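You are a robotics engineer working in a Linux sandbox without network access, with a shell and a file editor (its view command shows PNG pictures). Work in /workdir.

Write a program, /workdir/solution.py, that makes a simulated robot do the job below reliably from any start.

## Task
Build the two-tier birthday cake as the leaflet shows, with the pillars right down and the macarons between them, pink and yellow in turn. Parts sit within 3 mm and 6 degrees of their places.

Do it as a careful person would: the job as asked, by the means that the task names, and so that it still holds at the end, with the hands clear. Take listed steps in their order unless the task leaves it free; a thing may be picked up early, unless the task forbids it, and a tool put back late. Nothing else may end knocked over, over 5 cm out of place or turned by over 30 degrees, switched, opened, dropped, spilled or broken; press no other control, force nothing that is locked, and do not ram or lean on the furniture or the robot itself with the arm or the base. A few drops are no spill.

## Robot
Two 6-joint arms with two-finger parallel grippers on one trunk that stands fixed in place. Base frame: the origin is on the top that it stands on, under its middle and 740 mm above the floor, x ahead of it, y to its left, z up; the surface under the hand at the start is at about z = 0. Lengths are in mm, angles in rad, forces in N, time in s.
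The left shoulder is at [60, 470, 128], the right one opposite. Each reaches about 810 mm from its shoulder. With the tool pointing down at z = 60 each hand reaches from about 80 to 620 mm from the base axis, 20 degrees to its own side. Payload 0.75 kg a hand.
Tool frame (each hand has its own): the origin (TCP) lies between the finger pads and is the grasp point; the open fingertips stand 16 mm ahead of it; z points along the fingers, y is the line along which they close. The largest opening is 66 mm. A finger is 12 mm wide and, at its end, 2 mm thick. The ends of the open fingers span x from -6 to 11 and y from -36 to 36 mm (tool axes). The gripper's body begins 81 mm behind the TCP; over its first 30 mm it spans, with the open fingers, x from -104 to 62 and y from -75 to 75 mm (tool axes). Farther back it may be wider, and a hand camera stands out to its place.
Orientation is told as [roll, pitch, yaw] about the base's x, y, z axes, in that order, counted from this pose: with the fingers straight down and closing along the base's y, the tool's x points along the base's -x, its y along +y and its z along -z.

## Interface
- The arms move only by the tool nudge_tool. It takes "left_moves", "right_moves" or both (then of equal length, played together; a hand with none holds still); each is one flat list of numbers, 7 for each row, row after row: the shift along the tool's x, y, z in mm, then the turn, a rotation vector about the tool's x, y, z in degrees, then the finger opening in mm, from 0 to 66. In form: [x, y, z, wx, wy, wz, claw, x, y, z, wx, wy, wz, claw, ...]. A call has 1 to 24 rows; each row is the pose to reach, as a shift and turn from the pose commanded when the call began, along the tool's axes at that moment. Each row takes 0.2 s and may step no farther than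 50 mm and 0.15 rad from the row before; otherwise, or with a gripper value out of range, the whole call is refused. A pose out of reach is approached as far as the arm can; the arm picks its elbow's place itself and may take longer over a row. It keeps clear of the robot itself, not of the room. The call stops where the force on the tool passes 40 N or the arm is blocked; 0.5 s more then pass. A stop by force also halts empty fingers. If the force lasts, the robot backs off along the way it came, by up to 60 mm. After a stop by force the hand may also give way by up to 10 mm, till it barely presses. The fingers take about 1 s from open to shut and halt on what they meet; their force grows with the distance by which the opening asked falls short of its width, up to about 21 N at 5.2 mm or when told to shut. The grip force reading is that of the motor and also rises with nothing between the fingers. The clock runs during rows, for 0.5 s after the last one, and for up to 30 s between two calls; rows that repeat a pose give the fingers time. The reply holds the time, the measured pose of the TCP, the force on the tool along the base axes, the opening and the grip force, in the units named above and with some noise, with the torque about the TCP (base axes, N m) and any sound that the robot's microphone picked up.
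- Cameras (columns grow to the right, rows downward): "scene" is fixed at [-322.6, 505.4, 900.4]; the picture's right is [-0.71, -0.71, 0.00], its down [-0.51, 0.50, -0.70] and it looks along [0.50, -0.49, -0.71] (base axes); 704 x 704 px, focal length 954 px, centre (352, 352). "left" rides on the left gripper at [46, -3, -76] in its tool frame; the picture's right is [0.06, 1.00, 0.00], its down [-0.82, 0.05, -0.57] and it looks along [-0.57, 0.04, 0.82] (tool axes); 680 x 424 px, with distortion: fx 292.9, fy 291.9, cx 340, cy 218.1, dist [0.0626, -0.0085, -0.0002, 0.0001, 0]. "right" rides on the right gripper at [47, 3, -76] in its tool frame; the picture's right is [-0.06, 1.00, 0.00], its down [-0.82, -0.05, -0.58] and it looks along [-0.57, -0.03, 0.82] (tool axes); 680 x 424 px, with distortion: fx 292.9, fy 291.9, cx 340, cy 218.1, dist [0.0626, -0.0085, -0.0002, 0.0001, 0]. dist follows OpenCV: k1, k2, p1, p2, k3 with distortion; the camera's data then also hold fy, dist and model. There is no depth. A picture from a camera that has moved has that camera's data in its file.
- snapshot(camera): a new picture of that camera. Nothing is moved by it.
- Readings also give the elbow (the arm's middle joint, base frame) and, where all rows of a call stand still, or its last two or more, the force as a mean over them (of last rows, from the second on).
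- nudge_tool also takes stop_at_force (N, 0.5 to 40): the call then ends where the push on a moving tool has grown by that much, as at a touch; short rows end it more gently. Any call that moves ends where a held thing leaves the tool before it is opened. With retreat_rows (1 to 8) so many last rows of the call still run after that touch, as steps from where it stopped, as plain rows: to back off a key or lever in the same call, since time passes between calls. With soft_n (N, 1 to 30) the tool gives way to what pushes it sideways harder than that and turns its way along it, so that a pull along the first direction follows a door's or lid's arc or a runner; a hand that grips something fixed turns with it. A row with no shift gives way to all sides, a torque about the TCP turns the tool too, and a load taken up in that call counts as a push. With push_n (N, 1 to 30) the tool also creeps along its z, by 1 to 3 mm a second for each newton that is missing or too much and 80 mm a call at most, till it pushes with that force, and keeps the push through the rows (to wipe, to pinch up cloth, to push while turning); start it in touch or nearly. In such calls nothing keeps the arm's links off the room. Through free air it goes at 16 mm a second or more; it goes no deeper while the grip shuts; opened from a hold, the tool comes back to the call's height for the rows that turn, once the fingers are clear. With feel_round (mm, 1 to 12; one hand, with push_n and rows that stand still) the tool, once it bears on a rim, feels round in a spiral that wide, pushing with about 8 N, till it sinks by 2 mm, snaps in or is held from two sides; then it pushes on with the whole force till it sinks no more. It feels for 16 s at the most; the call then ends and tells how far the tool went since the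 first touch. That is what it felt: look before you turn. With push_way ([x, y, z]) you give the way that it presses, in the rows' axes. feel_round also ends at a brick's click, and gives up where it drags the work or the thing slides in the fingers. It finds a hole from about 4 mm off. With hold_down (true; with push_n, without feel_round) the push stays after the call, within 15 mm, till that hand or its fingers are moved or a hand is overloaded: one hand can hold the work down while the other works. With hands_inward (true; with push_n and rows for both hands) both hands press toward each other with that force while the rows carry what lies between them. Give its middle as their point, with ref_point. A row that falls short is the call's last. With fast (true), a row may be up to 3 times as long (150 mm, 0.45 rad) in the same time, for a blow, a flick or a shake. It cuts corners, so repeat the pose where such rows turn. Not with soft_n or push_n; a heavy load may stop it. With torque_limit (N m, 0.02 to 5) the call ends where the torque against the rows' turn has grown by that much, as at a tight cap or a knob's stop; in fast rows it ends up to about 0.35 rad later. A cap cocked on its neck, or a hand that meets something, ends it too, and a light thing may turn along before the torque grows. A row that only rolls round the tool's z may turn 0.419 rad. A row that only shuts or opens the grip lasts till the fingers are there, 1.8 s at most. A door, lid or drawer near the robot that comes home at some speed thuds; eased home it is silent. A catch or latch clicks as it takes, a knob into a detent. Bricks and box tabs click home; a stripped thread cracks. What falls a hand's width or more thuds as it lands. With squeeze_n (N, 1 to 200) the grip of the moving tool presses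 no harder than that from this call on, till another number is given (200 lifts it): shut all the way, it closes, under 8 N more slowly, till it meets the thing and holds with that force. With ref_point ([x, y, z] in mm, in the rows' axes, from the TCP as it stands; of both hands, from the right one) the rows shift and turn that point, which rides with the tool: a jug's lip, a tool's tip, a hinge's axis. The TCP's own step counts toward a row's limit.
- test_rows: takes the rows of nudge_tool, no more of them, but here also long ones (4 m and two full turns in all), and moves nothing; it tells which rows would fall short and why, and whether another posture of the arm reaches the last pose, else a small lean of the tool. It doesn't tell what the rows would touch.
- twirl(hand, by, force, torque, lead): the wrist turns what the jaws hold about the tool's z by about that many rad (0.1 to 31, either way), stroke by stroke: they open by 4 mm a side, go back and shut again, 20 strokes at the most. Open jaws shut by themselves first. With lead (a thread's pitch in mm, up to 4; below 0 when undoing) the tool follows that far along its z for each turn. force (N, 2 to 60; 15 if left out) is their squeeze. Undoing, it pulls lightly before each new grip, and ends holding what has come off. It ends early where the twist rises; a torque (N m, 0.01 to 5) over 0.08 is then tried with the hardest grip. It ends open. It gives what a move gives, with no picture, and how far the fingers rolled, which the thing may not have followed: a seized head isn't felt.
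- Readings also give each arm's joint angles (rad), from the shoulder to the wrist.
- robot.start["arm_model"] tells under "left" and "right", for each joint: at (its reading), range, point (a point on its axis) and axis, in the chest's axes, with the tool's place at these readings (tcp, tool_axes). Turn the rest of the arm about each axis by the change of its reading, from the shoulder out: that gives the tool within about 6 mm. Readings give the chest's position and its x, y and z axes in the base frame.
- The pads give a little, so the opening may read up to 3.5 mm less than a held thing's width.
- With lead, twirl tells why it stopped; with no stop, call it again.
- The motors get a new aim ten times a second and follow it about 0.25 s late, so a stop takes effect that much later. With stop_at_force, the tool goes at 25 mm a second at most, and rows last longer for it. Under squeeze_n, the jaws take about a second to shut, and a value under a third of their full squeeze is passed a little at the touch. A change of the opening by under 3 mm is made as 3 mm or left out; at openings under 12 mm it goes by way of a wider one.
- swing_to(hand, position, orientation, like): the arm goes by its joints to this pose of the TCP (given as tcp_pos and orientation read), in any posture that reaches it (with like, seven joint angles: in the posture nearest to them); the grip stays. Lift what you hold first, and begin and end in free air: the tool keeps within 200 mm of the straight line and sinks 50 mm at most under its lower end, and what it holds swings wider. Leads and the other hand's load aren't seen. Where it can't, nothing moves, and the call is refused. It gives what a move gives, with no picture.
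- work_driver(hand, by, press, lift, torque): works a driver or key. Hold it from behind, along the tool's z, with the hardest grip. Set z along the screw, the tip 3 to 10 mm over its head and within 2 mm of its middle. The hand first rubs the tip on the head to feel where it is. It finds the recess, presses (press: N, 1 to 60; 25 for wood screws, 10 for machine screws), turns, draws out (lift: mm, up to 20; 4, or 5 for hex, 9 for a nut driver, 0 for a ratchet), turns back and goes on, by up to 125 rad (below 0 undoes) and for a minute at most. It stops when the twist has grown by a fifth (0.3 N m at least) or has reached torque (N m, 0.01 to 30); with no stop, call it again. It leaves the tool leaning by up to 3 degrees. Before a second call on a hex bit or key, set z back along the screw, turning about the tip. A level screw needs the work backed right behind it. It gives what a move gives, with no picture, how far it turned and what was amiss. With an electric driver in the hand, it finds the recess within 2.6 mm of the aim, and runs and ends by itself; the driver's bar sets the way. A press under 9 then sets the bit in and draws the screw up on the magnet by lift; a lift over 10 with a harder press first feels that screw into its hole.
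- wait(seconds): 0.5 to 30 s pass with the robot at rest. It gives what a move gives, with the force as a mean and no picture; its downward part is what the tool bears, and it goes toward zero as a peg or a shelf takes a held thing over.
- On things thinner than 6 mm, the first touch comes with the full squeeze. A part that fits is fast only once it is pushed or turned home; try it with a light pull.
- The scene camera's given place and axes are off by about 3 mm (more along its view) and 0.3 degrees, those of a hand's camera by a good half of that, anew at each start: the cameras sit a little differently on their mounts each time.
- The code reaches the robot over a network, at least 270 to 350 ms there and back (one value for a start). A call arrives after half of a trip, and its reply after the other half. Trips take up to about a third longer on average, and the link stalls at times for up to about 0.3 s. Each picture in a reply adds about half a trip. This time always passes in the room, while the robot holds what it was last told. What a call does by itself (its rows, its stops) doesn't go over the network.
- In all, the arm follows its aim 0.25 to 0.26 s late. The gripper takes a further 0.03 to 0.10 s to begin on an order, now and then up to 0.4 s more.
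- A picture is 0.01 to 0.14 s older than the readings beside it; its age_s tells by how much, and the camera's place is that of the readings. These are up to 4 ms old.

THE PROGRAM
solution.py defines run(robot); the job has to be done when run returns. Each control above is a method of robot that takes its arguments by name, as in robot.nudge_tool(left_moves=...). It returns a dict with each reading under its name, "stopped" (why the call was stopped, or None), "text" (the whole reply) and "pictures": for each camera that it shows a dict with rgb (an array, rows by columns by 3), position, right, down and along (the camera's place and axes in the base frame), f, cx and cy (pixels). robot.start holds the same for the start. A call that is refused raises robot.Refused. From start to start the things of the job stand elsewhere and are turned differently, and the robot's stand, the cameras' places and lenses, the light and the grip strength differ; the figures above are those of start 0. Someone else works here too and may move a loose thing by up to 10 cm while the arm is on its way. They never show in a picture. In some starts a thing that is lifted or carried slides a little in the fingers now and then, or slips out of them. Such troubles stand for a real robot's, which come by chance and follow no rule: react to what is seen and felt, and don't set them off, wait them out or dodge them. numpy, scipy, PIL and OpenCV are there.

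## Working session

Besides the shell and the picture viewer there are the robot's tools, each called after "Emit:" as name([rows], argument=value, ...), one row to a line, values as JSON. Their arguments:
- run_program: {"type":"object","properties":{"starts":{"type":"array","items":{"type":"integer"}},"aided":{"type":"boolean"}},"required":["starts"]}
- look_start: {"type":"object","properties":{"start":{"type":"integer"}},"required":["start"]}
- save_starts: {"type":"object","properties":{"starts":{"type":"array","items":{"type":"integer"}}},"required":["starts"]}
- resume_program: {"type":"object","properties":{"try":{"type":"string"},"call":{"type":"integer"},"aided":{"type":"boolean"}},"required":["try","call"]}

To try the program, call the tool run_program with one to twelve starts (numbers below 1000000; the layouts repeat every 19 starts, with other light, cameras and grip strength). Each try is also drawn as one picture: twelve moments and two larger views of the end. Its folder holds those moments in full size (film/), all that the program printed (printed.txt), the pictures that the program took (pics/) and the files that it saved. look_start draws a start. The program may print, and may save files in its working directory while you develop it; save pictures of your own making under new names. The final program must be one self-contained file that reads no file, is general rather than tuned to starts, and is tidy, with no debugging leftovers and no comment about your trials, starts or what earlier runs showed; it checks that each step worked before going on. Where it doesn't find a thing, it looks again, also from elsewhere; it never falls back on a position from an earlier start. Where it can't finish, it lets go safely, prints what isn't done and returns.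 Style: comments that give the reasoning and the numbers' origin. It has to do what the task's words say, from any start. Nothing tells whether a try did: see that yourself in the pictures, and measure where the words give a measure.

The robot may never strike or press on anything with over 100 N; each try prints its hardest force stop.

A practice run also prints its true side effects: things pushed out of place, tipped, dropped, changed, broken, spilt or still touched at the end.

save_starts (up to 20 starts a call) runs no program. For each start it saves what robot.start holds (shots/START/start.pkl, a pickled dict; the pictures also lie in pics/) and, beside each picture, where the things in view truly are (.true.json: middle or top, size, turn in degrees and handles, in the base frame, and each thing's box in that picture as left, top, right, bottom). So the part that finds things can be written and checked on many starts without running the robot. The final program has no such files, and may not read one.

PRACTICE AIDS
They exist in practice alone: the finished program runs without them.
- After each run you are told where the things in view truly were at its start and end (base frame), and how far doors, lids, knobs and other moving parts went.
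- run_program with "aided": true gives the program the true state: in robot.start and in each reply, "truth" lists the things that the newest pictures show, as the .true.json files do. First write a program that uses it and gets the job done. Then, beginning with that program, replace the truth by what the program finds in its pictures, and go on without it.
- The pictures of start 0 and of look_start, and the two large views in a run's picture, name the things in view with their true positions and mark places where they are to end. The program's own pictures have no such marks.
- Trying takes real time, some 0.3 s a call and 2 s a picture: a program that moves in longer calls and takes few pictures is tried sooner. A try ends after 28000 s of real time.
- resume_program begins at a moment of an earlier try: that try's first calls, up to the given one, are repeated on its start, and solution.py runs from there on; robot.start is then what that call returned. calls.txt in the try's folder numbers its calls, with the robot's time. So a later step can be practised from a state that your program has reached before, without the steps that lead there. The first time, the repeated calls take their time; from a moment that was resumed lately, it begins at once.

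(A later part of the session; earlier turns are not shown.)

```bash
cd /workdir; ls; ls dev; wc -l src/*; cat build.sh; cat src/55_grips.py
```

```text
build.sh
dev
pics
runs
shots
solution.py
src
start0
tab.py
v
v_list.txt
a1.py
a10.py
a11.py
a12.py
a13.py
a14.py
a15.py
a16.py
a17.py
a18.py
a19.py
a2.py
a20.py
a3.py
a4.py
a5.py
a6.py
a60.py
a7.py
a8.py
a9.py
ana.py
arg.txt
b1.py
b2.py
b3.py
b4.py
b5.py
b6.py
b7.py
b8.py
bench.py
bshow.py
c1.py
c2.py
cb.py
crop.py
cyc.py
cyc2.py
dry.py
dry2.py
dry3.py
dry4.py
dry5.py
dry6.py
dry_041.txt
dry_a.txt
dry_b.txt
dv.py
e1.py
e10.py
e11.py
e12.py
e2.py
e20.py
e21.py
e22.py
e23.py
e24.py
e25.py
e26.py
e27.py
e28.py
e29.py
e3.py
e30.py
e31.py
e32.py
e33.py
e34.py
e35.py
e4.py
e5.py
e6.py
e7.py
e8.py
e9.py
f1.py
f2.py
f3.py
f4.py
f5.py
f6.py
f7.py
f8.py
fits.py
full.py
g1.py
g2.py
h.py
h1.py
h2.py
h3.py
h4.py
lay.py
lint.py
mont.py
o.py
res.py
resid.py
resume.txt
show.sh
src_031
src_032
src_033
src_035
src_041
src_049
sub.py
sv.py
t0.py
t1.py
t2.py
tlog.py
tr.py
verdict.py
w.py
w1.py
w2.py
xlib.py
   116 src/10_geo.py
   322 src/20_arm.py
   376 src/30_vision.py
   233 src/40_things.py
   180 src/50_moves.py
   179 src/55_grips.py
   219 src/60_find.py
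   379 src/70_skills.py
   176 src/80_job.py
  2180 total
#!/bin/sh
# build.sh            -> final solution.py from src (dbg lines stripped)
# build.sh dev/x.py   -> src + dev harness + experiment
cd /workdir
if [ -z "$1" ]; then cat src/*.py | grep -v '^ *dbg(' > solution.py; else cat src/*.py dev/h.py "$@" > solution.py; fi
python3 -c "import ast;ast.parse(open('/workdir/solution.py').read())" && wc -l solution.py
# ------------------------------------------------------------------------------------------------
# Choosing how to hold a part. A grip is the tool's pose in the part's frame.
# ------------------------------------------------------------------------------------------------

HOVER = 14.0          # a part stays this far over its seat's rim while its pose is measured
STAND_OFF = 45.0      # the fingers come in, and go out, along their own line for this way
LOOK_OFF = 100.0      # from this far back they pass over anything that may have been put there
PLAY = 10.0           # how much wider than a part the fingers open next to other things
RIM_IN_HAND = np.array([PAD[0], 0, -2.4])      # 19 mm deep: the upper finger ends 4.6 mm from the cake
OPEN_FOR_PLATE, LOOSE_ON_PLATE, OFF_THE_PLATE = 27.0, 18.0, 26.0
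MOST_DROOP = np.radians(12.5)                  # to make up for more, the hand would have to reach into the macarons
ENOUGH_GAP = 10.0     # more clearance than this earns a grip nothing more


def pinch(point, axes):
    return pose(point - axes @ PAD, axes)


def rod_grips(shape):
    """Where the fingers meet nothing but the stretch of the rod that they hold."""
    room = Room([Thing(shape, pose(1000 * UP))])
    grips = [pinch(UP * height, tool_axes(np.radians(spin), np.radians(lean)))
             for height in shape.holds for spin in ((0, 90, 81, 99, 72, 108) if shape is STAR else (0,))
             for lean in (-90, -75, -60, -45, 0, 15, 30, 45, 58, 67, 75, 82, 90, 105)]
    return [grip for grip in grips if room.gap(moved(shifted(grip, 1000 * UP), hand_balls(shape.width + 4))) > 1.2]


def lowest_finger(tool):
    return min(apply(tool, finger_corners(FINGER_ROOM[:1], 20, side))[:, 2].min() for side in (-1, 1))


def macaron_grips():
    """The fingers' ends at the lower shell, 5 mm up, so that they stay off the cake."""
    grips = [pinch(UP * 12, tool_axes(0, np.radians(lean))) for lean in (-20, 0, 15, 30, 42)]
    return [backed(grip, (5 - lowest_finger(grip)) / -grip[2, 2]) for grip in grips]


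def plate_grips():
    """From the side, between two sockets: one finger under the plate, the other on its rim.

    The tier is soft. Pinching the upright rim would bear its weight on a lever of a few mm and crush
    it; this way the lever is the depth of the grip, and the fingers press with about 7 N.
    """
    grips = []
    for way, roll in itertools.product(np.radians((0, -15, 15)), (1, -1)):
        ahead = heading(way)
        axes = np.transpose([roll * np.cross(UP, ahead), roll * UP, ahead])
        grips.append(pose(UP * RIM_TOP / 2 - ahead * (PLATE_RADIUS - RIM / 2) - axes @ RIM_IN_HAND, axes))
    return grips


def lifting(level):
    """The tool's poses that take the plate off its ring, for the level pose that would hold it there.

    Held level, the hand's rail would be in the work top. So it starts dipped, and a little less deep,
    as its upper finger then leans toward the cake. It comes level as it rises. The plate meanwhile tips
    about the far side of the ring, by up to 14 degrees, and the hand follows the arc of its rim.
    """
    rim, ahead, tools = apply(level, RIM_IN_HAND), level[:3, 2], []
    for rise, dip, inward in ((0, 20, -1.75), (6, 17, -0.3), (12, 13, 1.5), (18, 9, 2.8), (25, 5, 4.8), (40, 0, 4.8)):
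        axes = turn(np.cross(UP, ahead) * np.radians(dip)) @ level[:3, :3]
        tools.append(pose(rim + UP * (rise + 1.0) + ahead * inward - axes @ RIM_IN_HAND, axes))
    return tools


def high_way(start, goal, droop):
    """The tool's poses over a start and a goal between which the tier is carried.

    It leans back a little, so that it would rather slide into the fingers than out of them. If it
    droops more than the hand can make up for, its far edge needs more height.
    """
    pitch = min(droop, MOST_DROOP) + np.radians(4)
    height = max(start[2, 3], goal[2, 3]) + 25 + 2 * PLATE_RADIUS * max(droop - pitch, 0)
    return [pose([*tool[:2, 3], height], turn(unit(np.cross(tool[:3, 2], UP)) * (pitch - np.arcsin(tool[2, 2]))) @ tool[:3, :3])
            for tool in (start, goal)]


def grips_of(shape):
    return rod_grips(shape) if shape in RODS else plate_grips() if shape is TIER else macaron_grips()


def spun(shape, frame):
    """The frames in which the part is the same as in this one."""
    return [frame @ pose(axes=about_z(spin)) for spin in np.radians(range(0, 360, shape.spin))]


def nearest(frames, frame):
    return max(frames, key=lambda other: np.trace(other[:3, :3].T @ frame[:3, :3]))


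def is_lying(frame):
    return frame[2, 2] < 0.5


def firmness(shape, grip):
    """A part is steered best when it is held low, and seen by the hand's camera at a small lean."""
    lean = np.arctan2(-grip[2, 0], -grip[2, 2])
    if shape in RODS:
        return -1.5 * abs(lean - 0.5) - 0.02 * (apply(grip, PAD)[2] - shape.spike)
    return -2 * abs(lean - 0.1)


def ease(arm, room, stations):
    """How well an arm fits at (tool pose, opening) stations: their least clearance, less its strain.

    It counts as a strain too if the hand's camera cannot see what is between the fingers at the first of them.
    """
    postures = []
    for tool, _ in stations:
        postures.append(arm.posture(tool))
        if postures[-1] is None or np.abs(postures[-1] - postures[-2:][0]).max() > 1.0:
            return -np.inf
    gap = ENOUGH_GAP
    for angles, (_, opening) in zip(postures, stations):
        gap = min(gap, room.gap(arm_balls(arm, angles, opening)))
        if gap < 1.0:
            return -np.inf
    # Small moves come out coarse near the straight wrist, and with the wrist rolled far round.
    strain = 6 * max(0.0, 0.7 - min(angles[4] for angles in postures)) + 0.5 * abs(postures[0][3]) + 0.2 * abs(postures[0][5])
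    strain += 0.35 * max(0.0, 8 - min(arm.own_gap(angles) for angles in postures))
    tool, opening = stations[0]
    between_fingers = apply(tool, PAD + np.outer(np.linspace(-0.4, 0.4, 5), [0, opening, 0]))
    strain += 6 * np.mean(~room.in_sight(apply(tool, arm.camera[:3, 3]), between_fingers))
    # What has gone wrong from one side is rather tried from another, some 20 degrees off at least.
    return gap - strain - 4 * sum(any(span(tool, spot) < 100 for tool, _ in stations) for spot in arm.shunned)


def taking(thing, grip):
    """The tool's pose for a grip, drawn back where the fingers would go into what the part lies on."""
    tool, level = thing.frame() @ grip, CAKE_TOP * (getattr(thing.holder, "shape", None) is CAKE)
    return backed(tool, max(0.0, level + 0.5 - lowest_finger(tool)) / max(-tool[2, 2], 0.3))


def raised(tool):
    """Fingers that are meant to come near to what a part lies on are judged higher up."""
    return shifted(tool, 7 * UP)


def best_pick(arm, room, thing, grip):
    """The ease and the tool's pose of the best way round to take a part with this grip."""
    shape, choices = thing.shape, []
    for frame in spun(shape, np.eye(4)):
        tool, wide = taking(thing, frame @ grip), shape.width + PLAY
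        stations = [(backed(tool, way), wide) for way in np.linspace(0, LOOK_OFF, 5)[1:]]
        if is_lying(thing.frame()):
            if abs(tool[2, 1]) < 0.34 and tool[2, 2] < -0.6:
                choices.append((ease(arm, room, [(raised(tool), wide)] + stations) + 4 * tool[2, 2] ** 2 - 8 * abs(tool[2, 1]) - 4, tool))
        else:
            stations = [(tool if shape.spike else raised(tool), wide), (shifted(tool, UP * (shape.spike + 20)), shape.width)] + stations
            choices.append((ease(arm, room, stations), tool))
    return best(choices)


def best_setting(arm, room, shape, seat, grip):
    """The ease and the part's pose of the best way round to set it down with this grip."""
    choices = []
    for frame in spun(shape, seat):
        tool, rise, wide = frame @ grip, shape.spike + HOVER, shape.width + PLAY
        stations = [(tool if shape.spike else raised(tool), wide), (shifted(tool, UP * rise), shape.width + 2),
                    (backed(tool, STAND_OFF), wide), (backed(tool, STAND_OFF / 2), wide),
                    (shifted(tool, UP * (rise + 7) / 2), shape.width + 2)]
        choices.append((ease(arm, room, stations), frame))
    return best(choices)


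def best_carrying(arm, room, frame, seat):
    """The ease and the grip with which an arm best takes the tier from this pose to its seat."""
    choices = []
    for grip in plate_grips():
        for start in spun(TIER, frame):
            lift, end = lifting(start @ grip), nearest(spun(TIER, seat), start) @ grip
            high, over = high_way(lift[-1], shifted(end, UP * (TIER.spike + HOVER)), MOST_DROOP / 2)
            tools = [backed(lift[0], LOOK_OFF), lift[0], lift[-1], *(between(high, over, k / 4) for k in range(5)),
                     end, backed(end, OFF_THE_PLATE)]
            score = ease(arm, room, [(tool, OPEN_FOR_PLATE) for tool in tools]) - 4 * abs(grip[1, 2])
            choices.append((score, inverse(frame) @ start @ grip))
    return best(choices)
```

```bash
cd /workdir; cat src/70_skills.py
```

```text
# ------------------------------------------------------------------------------------------------
# Handling
# ------------------------------------------------------------------------------------------------

# How far a part may sit from where it was gripped (mm and rad, in the tool's axes), and from where it
# was seen to have slipped to. The pads centre it in y.
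AS_GRIPPED = np.array([0.6, 0.5, 0.6, 0.01, 0.01, 0.01])
AS_SLIPPED = np.array([2.5, 0.6, 2.5, 0.02, 0.06, 0.02])
WIDE_VIEW = (290, 340, 400)      # from this far a camera has all of a cake in its picture
NEAR_VIEW = (150, 190, 240, 300)
# N of squeeze; cake and macarons dent from 7 N on. The fingers yield only to 2 N more than their limit,
# so they hold out against the tier's weight, which pries at them with 7 N.
FULL_SQUEEZE, MACARON_SQUEEZE, TIER_SQUEEZE = 200.0, 4.0, 5.5
LEAST_GAP = 0.35        # of a held part's width; pads and soft parts give, and the opening is read at the tips
CARRIED_SQUASH = 0.19   # the tier is this much lower while it hangs in the fingers, and springs back
# Guesses at how a part has slipped: its slide down and away from the camera (mm), its swing (rad), and the odds of that.
SLIPS = ((0, 0, 0, 0.85), (10, 0, 0, 0.85), (0, -8, 0, 0.7), (0, 8, 0, 0.7),
         *((slide, 0, swing, 0.7) for slide in (0, 10) for swing in (-0.3, 0.3)))
# A drooping plate pries the fingers apart: they read LEVEL_GAP if it is level, and its rim is 20 mm deep in them.
LEVEL_GAP, DROOP_PER_MM = 10.3, 1 / 20


def in_hand(arm, local, spread):
    """Expects the held part at this pose in the tool's frame, but for a slide on the pads and a turn about them."""
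    thing = arm.held
    thing.put(arm.tool @ local, arm, thing.error.value[6])
    thing.doubt(spread + np.eye(6)[3] * 0.05 * (thing.shape is TIER), arm.tool[:3, :3], apply(inverse(local), PAD))
    # It sinks most easily along itself, and the star can roll about its stick.
    thing.error.cov[2, 2] += 1.0
    thing.error.cov[5, 5] += 0.04 ** 2 * (thing.shape is STAR)
    return thing


def droop_in(arm):
    return DROOP_PER_MM * max(arm.read_gap - LEVEL_GAP, 0) * arm.keeps_level


def mismatch(thing, frame, seat):
    """How far a part's pose is from its seat: its middle sideways and upward in mm, and its turn in degrees."""
    offset, middle = inverse(seat) @ frame, UP * thing.shape.long / 2
    shift = apply(offset, middle) - middle
    twist = wrap(np.degrees(bearing(offset[:3, 0])), thing.shape.spin) if thing.shape.spin > 15 else 0
    return length(shift[:2]), shift[2], np.hypot(np.degrees(np.arccos(min(offset[2, 2], 1))), twist)


def seat_on(base, seat):
    """A seat's pose in the base frame; it sinks with its base's squash."""
    return shifted(base.frame() @ seat, -UP * base.error.value[6] * (TIER_TOP - 8))


class Handler(Finder):
    """Takes parts and sets them down, looking at each step."""

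    lift = None       # the tool's poses with which the tier was last lifted
    droop = 0.0       # how far it hung down when that was last felt

    def choose_pick(self, things, seat, least=-np.inf, gone=()):
        """The part, the arm and the tool's pose that serve best to fill a seat, if their score is over `least`."""
        shape = things[0].shape
        grips = sorted(grips_of(shape), key=lambda grip: -firmness(shape, grip))
        room, rooms = self.room([*things, *gone]), {thing: self.room([thing, *gone]) for thing in things}
        found = (least, None)
        near, far = sorted(self.arms, key=lambda arm: length(arm.shoulder - things[0].place))
        for (arm, detour), grip in itertools.product(((near, 0), (far, 2)), grips):
            merit = firmness(shape, grip) - detour
            if found[0] < ENOUGH_GAP - 1.5 + merit:
                setting = best_setting(arm, room, shape, seat, grip)[0]
                for thing in things if setting + merit > found[0] else ():
                    picking, tool = best_pick(arm, rooms[thing], thing, grip)
                    found = best([found, (min(setting, picking) + merit, (thing, arm, tool))])
        return found if found[1] else NONE

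    def watch(self, arm, tools, targets, distances):
        """Posts the other hand's camera where it sees the targets from across this hand's own view.

        This hand will go through these poses meanwhile; the first is the one to be seen best.
        Returns the arms whose cameras see the work.
        """
        helper, targets = self.other(arm), np.atleast_2d(targets)
        busy = [arm.solve(tool, arm.angles) for tool in tools]
        own = heading(bearing(targets.mean(axis=0) - apply(tools[0], arm.camera[:3, 3])))
        helper.opening = WIDE_OPEN
        if self.post(helper, targets, lambda sight: 2 * abs(np.cross(sight, own)[2]) - 2 * abs(sight[2] + 0.6), distances, busy):
            return [arm, helper]
        dbg('   NO HELPER')
        return [arm]

    # Taking and letting go

    def close_in(self, arm, thing, grip, ways, eyes):
        """Brings the open fingers around a part, with a look at it from each of these ways back."""
        # A rod's distance hardly shows from the side; that of its block and the other rods in it does.
        base = thing.holder if getattr(thing.holder, "shape", None) in BLOCKS else thing
        for way in ways:
            self.move(arm, backed(taking(thing, grip), way))
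            doubt = 3.0 if way == ways[0] else 1.5
            group = [on_top(base, doubt, 0.01 * doubt * (base.shape.spin > 15 or is_lying(base.frame())))]
            group += [on_top(rod, 0.4) for rod in self.riders(base)]
            views = [self.look(eye, arm) for eye in eyes]
            # Far from the cake an arm may be 1.5 mm higher or lower than is thought; that must not pass for distance.
            views[0].error.cov[:3, :3] += np.outer(arm.tool[2, :3], arm.tool[2, :3]) * 1.5 ** 2
            dbg('      close', record(self, views, [thing, *(other for other in group if other is not thing)]))
            if best_agreement(self.measure(views, group), thing) < BORNE_OUT:
                self.move(arm, backed(arm.tool, max(STAND_OFF - way, 1)))
                raise Trouble(f"the {thing.shape.name} is not where it was")
        tool = taking(thing, grip)
        self.move(arm, tool, step=8.0)
        miss = self.settle(arm, tool, PAD, sideways=1.2, upright=1.5, tries=6)
        dbg('   around', miss, self.robot.near(thing))
        if length(miss) > 3.5:
            self.move(arm, backed(tool, STAND_OFF))
            raise Trouble(f"the fingers do not get around the {thing.shape.name}")

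    def holds(self, arm, shape):
        return LEAST_GAP * shape.width < arm.read_gap < shape.width + 4

    def shut_on(self, arm, thing, squeeze):
        opening = arm.opening
        self.grip(arm, 0, squeeze_n=squeeze)
        if not self.holds(arm, thing.shape):
            dbg('   shut at', arm.read_gap)
            self.grip(arm, opening)
            self.move(arm, backed(arm.tool, STAND_OFF), step=12.0)
            raise Trouble(f"the fingers did not get the {thing.shape.name}")
        # The pads have pushed it to their middle.
        local = inverse(arm.tool) @ thing.frame()
        aside = apply(local, apply(inverse(local), PAD) * UP)[1]
        thing.put(arm.tool @ shifted(local, [0, -aside, 0]), arm)
        arm.held, arm.hold = thing, (thing.local, AS_GRIPPED)

    def let_go(self, arm, holder=None):
        """Opens the fingers and draws them back; the part stays with its new holder."""
        thing, arm.held = arm.held, None
        if thing.holder is arm:
            thing.put(thing.frame(), holder)
        self.grip(arm, thing.shape.width + PLAY)
        self.move(arm, backed(arm.tool, OFF_THE_PLATE if thing.shape is TIER else STAND_OFF), step=12.0)

    def note_slip(self, arm, views):
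        """Tries whether the part fits the pictures clearly better at a clearly different spot in the fingers."""
        def trial(local, spread, reaches):
            tally = self.match(views, [in_hand(arm, local, spread)], reaches)
            for view in views:
                view.error.value = view.arm.bias.copy()
            count = sum(borne_out.sum() for _, borne_out in tally.values())
            return agreement(tally, thing), agreement(tally, thing) * np.sqrt(count)

        thing, (was, spread) = arm.held, arm.hold
        hinge, down = np.eye(3)[0 if thing.shape is TIER else 1], -arm.tool[2, :3] * [1, 0, 1]
        share, score = trial(was, spread, (8, 4, 2))
        found, points = (score, arm.hold), thing_balls(thing.shape)[:, :3]
        sights = np.array([unit(point - arm.camera[:3, 3]) for point in apply(was, points)])
        for slide, away, swing, odds in SLIPS:
            if share < (0.6 if swing or away else 0.85):
                pivot = PAD + slide * down + away * unit(PAD - arm.camera[:3, 3])
                seen, score = trial(pose(pivot, turn(hinge * swing)) @ pose(-PAD) @ was, 2 * AS_SLIPPED, (24, 12, 4, 2))
                # A change along the line of sight hardly shows, and is too easily imagined.
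                if np.linalg.norm(np.cross(apply(thing.local, points) - apply(was, points), sights), axis=1).mean() < 2.0:
                    seen, odds = 0, 0.58
                share, found = max(share, seen), best([found, (odds * score, (thing.local, AS_SLIPPED))])
        dbg('      hyp', 'SLIPPED' * (found[1] is not arm.hold), '%.2f' % share)
        arm.hold = found[1]

    def gauge(self, arm, eyes, others=()):
        """Measures how a part sits in the fingers, along with other things that are in view."""
        thing, views = arm.held, [self.look(eye, arm) for eye in eyes]
        if not self.holds(arm, thing.shape):
            raise Trouble(f"the {thing.shape.name} has slipped out")
        dbg('      gauge', record(self, views, [thing, *others]), (was := arm.hold[0]) is None or '')
        self.note_slip(arm, views)
        tally = self.measure(views, [in_hand(arm, *arm.hold), *others])
        if thing.shape is TIER:       # it keeps sinking a little
            arm.hold = (thing.local, AS_SLIPPED)
        dbg('      slip', apply(inverse(was) @ thing.local, apply(inverse(was), PAD)) - apply(inverse(was), PAD), np.degrees(turn_of(inverse(was) @ thing.local)), 'gap', arm.read_gap)
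        if best_agreement(tally, thing) < 0.3:
            raise Trouble(f"the {thing.shape.name} is not to be seen in the fingers")
        return tally

    def pick(self, arm, thing, tool):
        shape, grip = thing.shape, inverse(thing.frame()) @ tool
        self.rest(self.other(arm))
        # The fingers open as wide as leaves them no less room outside than inside.
        room = self.room([thing])
        arm.opening = shape.width + max((18, 14, PLAY), key=lambda play: min(
            play / 2, room.gap(moved(raised(tool), hand_balls(shape.width + play))) + 1))
        self.travel(arm, backed(tool, LOOK_OFF))
        self.close_in(arm, thing, grip, (LOOK_OFF, STAND_OFF, 14.0), [arm])
        rise = 12 if is_lying(thing.frame()) or not shape.spike else shape.spike + 14
        self.shut_on(arm, thing, FULL_SQUEEZE if shape in RODS else MACARON_SQUEEZE)
        if not self.move(arm, shifted(arm.tool, UP * rise), step=10.0):
            raise Trouble(f"the {shape.name} did not come up")
        self.gauge(arm, [arm])

    def pick_tier(self, seat):
        tier = self.tier
        if tier not in self.things or self.cake not in self.things:
            raise Trouble("a cake is not to be seen")
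        room = self.room([tier])
        choices = [(best_carrying(arm, room, tier.frame(), seat), arm) for arm in self.arms]
        (_, grip), arm = max(choices, key=lambda choice: choice[0][0] - 0.005 * length(choice[1].shoulder - tier.place))
        if grip is None:
            raise Trouble("neither hand can bring the top tier to its place")
        dbg('PICK tier', arm.side, _, np.degrees(bearing((tier.frame() @ grip)[:3, 2])), grip[2, 1], 'call', self.robot.n, self.robot.t)
        lift = lifting(tier.frame() @ grip)
        self.rest(self.other(arm))
        arm.opening = OPEN_FOR_PLATE
        self.travel(arm, backed(lift[0], 70))
        eyes = self.watch(arm, [lift[0], lift[-1]], tier.place + UP * 52, WIDE_VIEW)
        self.close_in(arm, tier, inverse(tier.frame()) @ lift[0], (70, 30), eyes)
        self.lift = lift = lifting(tier.frame() @ grip)
        # Closing fingers jump on by 3 mm at the touch, which would crush a tier that lies flat in them. So they
        # first tip it up loosely; then such a jump only lifts its far side.
        self.grip(arm, LOOSE_ON_PLATE, squeeze_n=FULL_SQUEEZE)
        self.move(arm, *lift[1:5], step=3.0)
        self.shut_on(arm, tier, TIER_SQUEEZE)
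        # Once they bear on it they follow it gently. So they tighten as it is let down on the ring again.
        for stage in (3, 2, 3, 4, 5):
            self.roll(arm, [lift[stage]], 1.5)
        self.droop, arm.hold = 0.0, (inverse(grip), AS_SLIPPED)
        self.feel_droop(arm)
        self.gauge(arm, eyes)
        dbg('   seen droop %.1f squash %.3f' % (np.degrees(np.arccos(min(tier.frame()[2, 2], 1))), tier.error.value[6]), self.robot.near(tier))
        return arm

    def roll(self, arm, stages, step=3.0):
        """Goes up or down through stages of the tier's lift. Its rolling rim can pass for a slip, which stops a call."""
        for _ in range(3):
            rises = [tool[2, 3] - arm.tool[2, 3] for tool in stages]
            if self.move(arm, *[tool for tool, rise in zip(stages, rises) if rise * rises[-1] >= 0], step=step):
                break

    def feel_droop(self, arm):
        """Follows how the tier hangs in the fingers by how far it has pried them apart."""
        dbg('   held droop %.1f gap %.1f gf %.1f' % (np.degrees(droop_in(arm)), arm.read_gap, arm.squeeze))
        if droop_in(arm) > MOST_DROOP or not self.holds(arm, TIER):
            raise Trouble("the top tier is not held well")
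        hinge = arm.tool[:3, :3].T @ np.cross(UP, arm.tool[:3, 2])
        arm.hold = (pose(PAD, turn(hinge * (droop_in(arm) - self.droop))) @ pose(-PAD) @ arm.hold[0], AS_SLIPPED)
        self.droop = droop_in(arm)
        self.tier.put(arm.tool @ arm.hold[0], arm, CARRIED_SQUASH)

    def carry(self, arm, *corners):
        """Moves the tier a short way at a time, so that it is felt in time if it sags."""
        for corner in corners:
            start = arm.tool
            for part in np.linspace(0, 1, int(span(start, corner) / 80) + 2)[1:]:
                if not self.move(arm, between(start, corner, part), step=10.0):
                    raise Trouble(f"the {arm.side} arm was held up on its way")
                self.feel_droop(arm)

    def put_back(self, arm):
        """Undoes the tier's lift. The fingers open half way down, for rolling back would wring the plate."""
        stand, lift = shifted(self.riser.frame(), UP * RISER_TOP), self.lift
        if length((arm.tool - lift[-1])[:2, 3]) > 15:
            self.move(arm, *high_way(arm.tool, lift[-1], droop_in(arm)), step=8.0)
        self.roll(arm, lift[:1:-1])
        arm.held = None
        self.tier.put(stand, squash=0.02)
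        self.tier.may_lean = True       # the ring may have been dragged to under one of its sockets
        self.grip(arm, 21)
        self.move(arm, *lift[1::-1], step=4.0)
        self.grip(arm, OPEN_FOR_PLATE)
        self.move(arm, backed(arm.tool, 70), step=8.0)

    # Setting down

    def lay_aside(self, arm):
        """Lowers a part onto a free spot of the work top, so that it does not fall when let go."""
        if arm.keeps_level:
            return self.put_back(arm)
        thing, side = arm.held, np.sign(arm.shoulder[1])
        room, found, balls = self.room(), NONE, thing_balls(thing.shape)
        for x, y, spin in itertools.product(range(120, 421, 30), range(80, 411, 30), range(-180, 180, 45)):
            tool = pose([x, side * y, 0], about_z(np.radians(spin)) @ arm.tool[:3, :3])
            lowest = moved(tool, np.vstack([moved(thing.local, balls), hand_balls(thing.shape.width + PLAY)]))
            tool = shifted(tool, UP * (1 - (lowest[:, 2] - lowest[:, 3]).min()))
            around = room.distances(apply(tool @ thing.local, balls[:, :3])).min()
            if min(around, 110) > found[0]:
                fits = ease(arm, room, [(raised(tool), 40), (shifted(tool, 50 * UP), 40), (backed(tool, STAND_OFF), 40)])
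                found = best([found, (min(around, 110) + fits - ENOUGH_GAP, tool)])
        if found is NONE:
            raise Trouble(f"there is no place to lay the {thing.shape.name} aside")
        self.travel(arm, shifted(found[1], 50 * UP))
        self.move(arm, found[1], step=5.0)
        self.let_go(arm)

    def set_down(self, arm, base, seat):
        """Puts the held part into its seat, which is a pose in the frame of the base."""
        thing = arm.held
        shape = thing.shape
        if shape is TIER:
            frame = nearest(spun(shape, seat_on(base, seat)), thing.frame())
        else:
            frame = best_setting(arm, self.room(), shape, seat_on(base, seat), inverse(thing.local))[1]
        seat = seat @ inverse(seat_on(base, seat)) @ frame

        def tool_at(rise):
            return shifted(seat_on(base, seat), UP * rise) @ inverse(thing.local)

        def miss():
            # The rods that are in the base help to tell where it is. They themselves stay as they were measured.
            marks = [rod.doubt([0.7, 0.7, 0.3, 0.01, 0.01, 0]) for rod in self.riders(base) if rod.shape in RODS]
            tally = self.gauge(arm, eyes, [on_top(base, 2.0, 0.005), *marks])
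            for rod in marks:
                rod.error.value[:] = 0
            if best_agreement(tally, base) < BORNE_OUT:
                raise Trouble(f"the {base.shape.name} is not where it was")
            dbg('   miss', np.round(mismatch(thing, thing.frame(), seat_on(base, seat)), 2), 'agree %.2f %.2f' % (agreement(tally, thing), agreement(tally, base)), self.robot.near(thing))
            return mismatch(thing, thing.frame(), seat_on(base, seat))

        if shape is TIER:
            self.rest(self.other(arm), priority=False)
            self.carry(arm, *high_way(arm.tool, tool_at(shape.spike + HOVER), self.droop))
            self.carry(arm, tool_at(shape.spike + HOVER))
        else:
            # The large cake may have been moved; that is seen from above all that stands on it.
            if base is self.cake and self.try_travel(arm, tool_at(shape.spike + LOOK_OFF)):
                tally = self.match([self.look(arm, arm)], [on_top(base, 3.0, 0.005)], (12, 7, 4, 2))
                dbg('      high %.2f' % agreement(tally, base, BORNE_OUT), base.error.value[:2])
                base.error.value[:] = 0
                if agreement(tally, base, BORNE_OUT) < 0.2:
                    raise Trouble("the large cake is not where it was")
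            self.travel(arm, tool_at(shape.spike + HOVER))
        rim = apply(frame, UP * shape.spike)
        if shape in RODS:
            targets = rim + np.outer([2, 7, 12, 22, 30], UP)
        else:
            targets = rim + (ring(60, 25, 8) if shape is TIER else ring(18, 12, 12))
        tools = [tool_at(shape.spike + 3), tool_at(0), backed(tool_at(0), STAND_OFF)]
        eyes = self.watch(arm, tools, targets, WIDE_VIEW if shape is TIER else NEAR_VIEW)
        miss()
        # Each small move ends a little differently, so what is not good enough is tried again.
        misses = 0
        for attempt in range(8):
            if misses > 2:
                raise Trouble(f"the {shape.name} does not go into its place")
            over = tool_at(shape.spike + (3.5 if shape.spike else 2.5))
            self.move(arm, over, step=6.0)
            self.settle(arm, over, thing.local[:3, 3], tries=3)
            sideways, rise, angle = miss()
            tip = length((thing.place - seat_on(base, seat)[:3, 3])[:2]) if shape.spike else sideways
            if tip > 0.9 + 0.15 * attempt or angle > 2.0 + 0.2 * attempt:
                continue
            # The cake is never pressed: parts are let go just over their seat, and settle by their weight.
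            if self.lower(arm, tool_at) if shape.spike else rise < 4.5:
                if shape is not TIER or miss()[1] < 3.5:
                    break
            if shape.spike:       # it was held up, so it is not quite where it was thought to be
                arm.hold, misses = (thing.local, AS_SLIPPED), misses + 1
        else:
            raise Trouble(f"the {shape.name} could not be aimed at its place")
        self.let_go(arm, base)
        thing.put(nearest(spun(shape, seat_on(base, seat)), base.frame()), base, 0.02 * (shape is TIER))
        self.check_seats([self.look(eye) for eye in eyes], base, [thing])

    def lower(self, arm, tool_at):
        """Goes down in stages, short ones at first. The arm gives about 1 mm for each newton, so it lags
        where the part is held up, well before that dents the cake; then it goes back."""
        spike = arm.held.shape.spike
        for rise in [spike - way for way in (5, 9, 13, 28, 43) if way < spike - 2] + [1.0]:
            free = self.move(arm, tool_at(rise), step=4.0)
            dbg('   lowered %.1f' % rise, arm.tool[:3, 3] - tool_at(rise)[:3, 3], self.robot.last[arm.side + '_contact_force'], self.robot.near(arm.held))
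            if not free or arm.tool[2, 3] - tool_at(rise)[2, 3] > 4.0:
                self.move(arm, tool_at(spike + 6), step=5.0)
                return False
        return True

    def check_seats(self, views, base, things):
        """Measures how parts sit in their base. One that is not there is no longer known."""
        for thing in things:
            thing.doubt([2, 2, 2, 0.04, 0.04, 0.06 * (thing.shape.spin > 15)], pivot=UP * thing.shape.spike)
        dbg('      check', record(self, views, [on_top(base, 1.5, 0.005), *things]))
        tally = self.measure(views, [on_top(base, 1.5, 0.005), *things])
        for thing in things:
            dbg('   seated', thing.shape.name, thing.local[:3, 3], np.degrees(turn_of(thing.local)), 'squash %.3f' % thing.error.value[6], 'agree %.2f %.2f' % (agreement(tally, thing), agreement(tally, base)), self.robot.near(thing))
            if best_agreement(tally, thing, BORNE_OUT) < 0.3:
                raise Trouble(f"a {thing.shape.name} is not where it was put")
```

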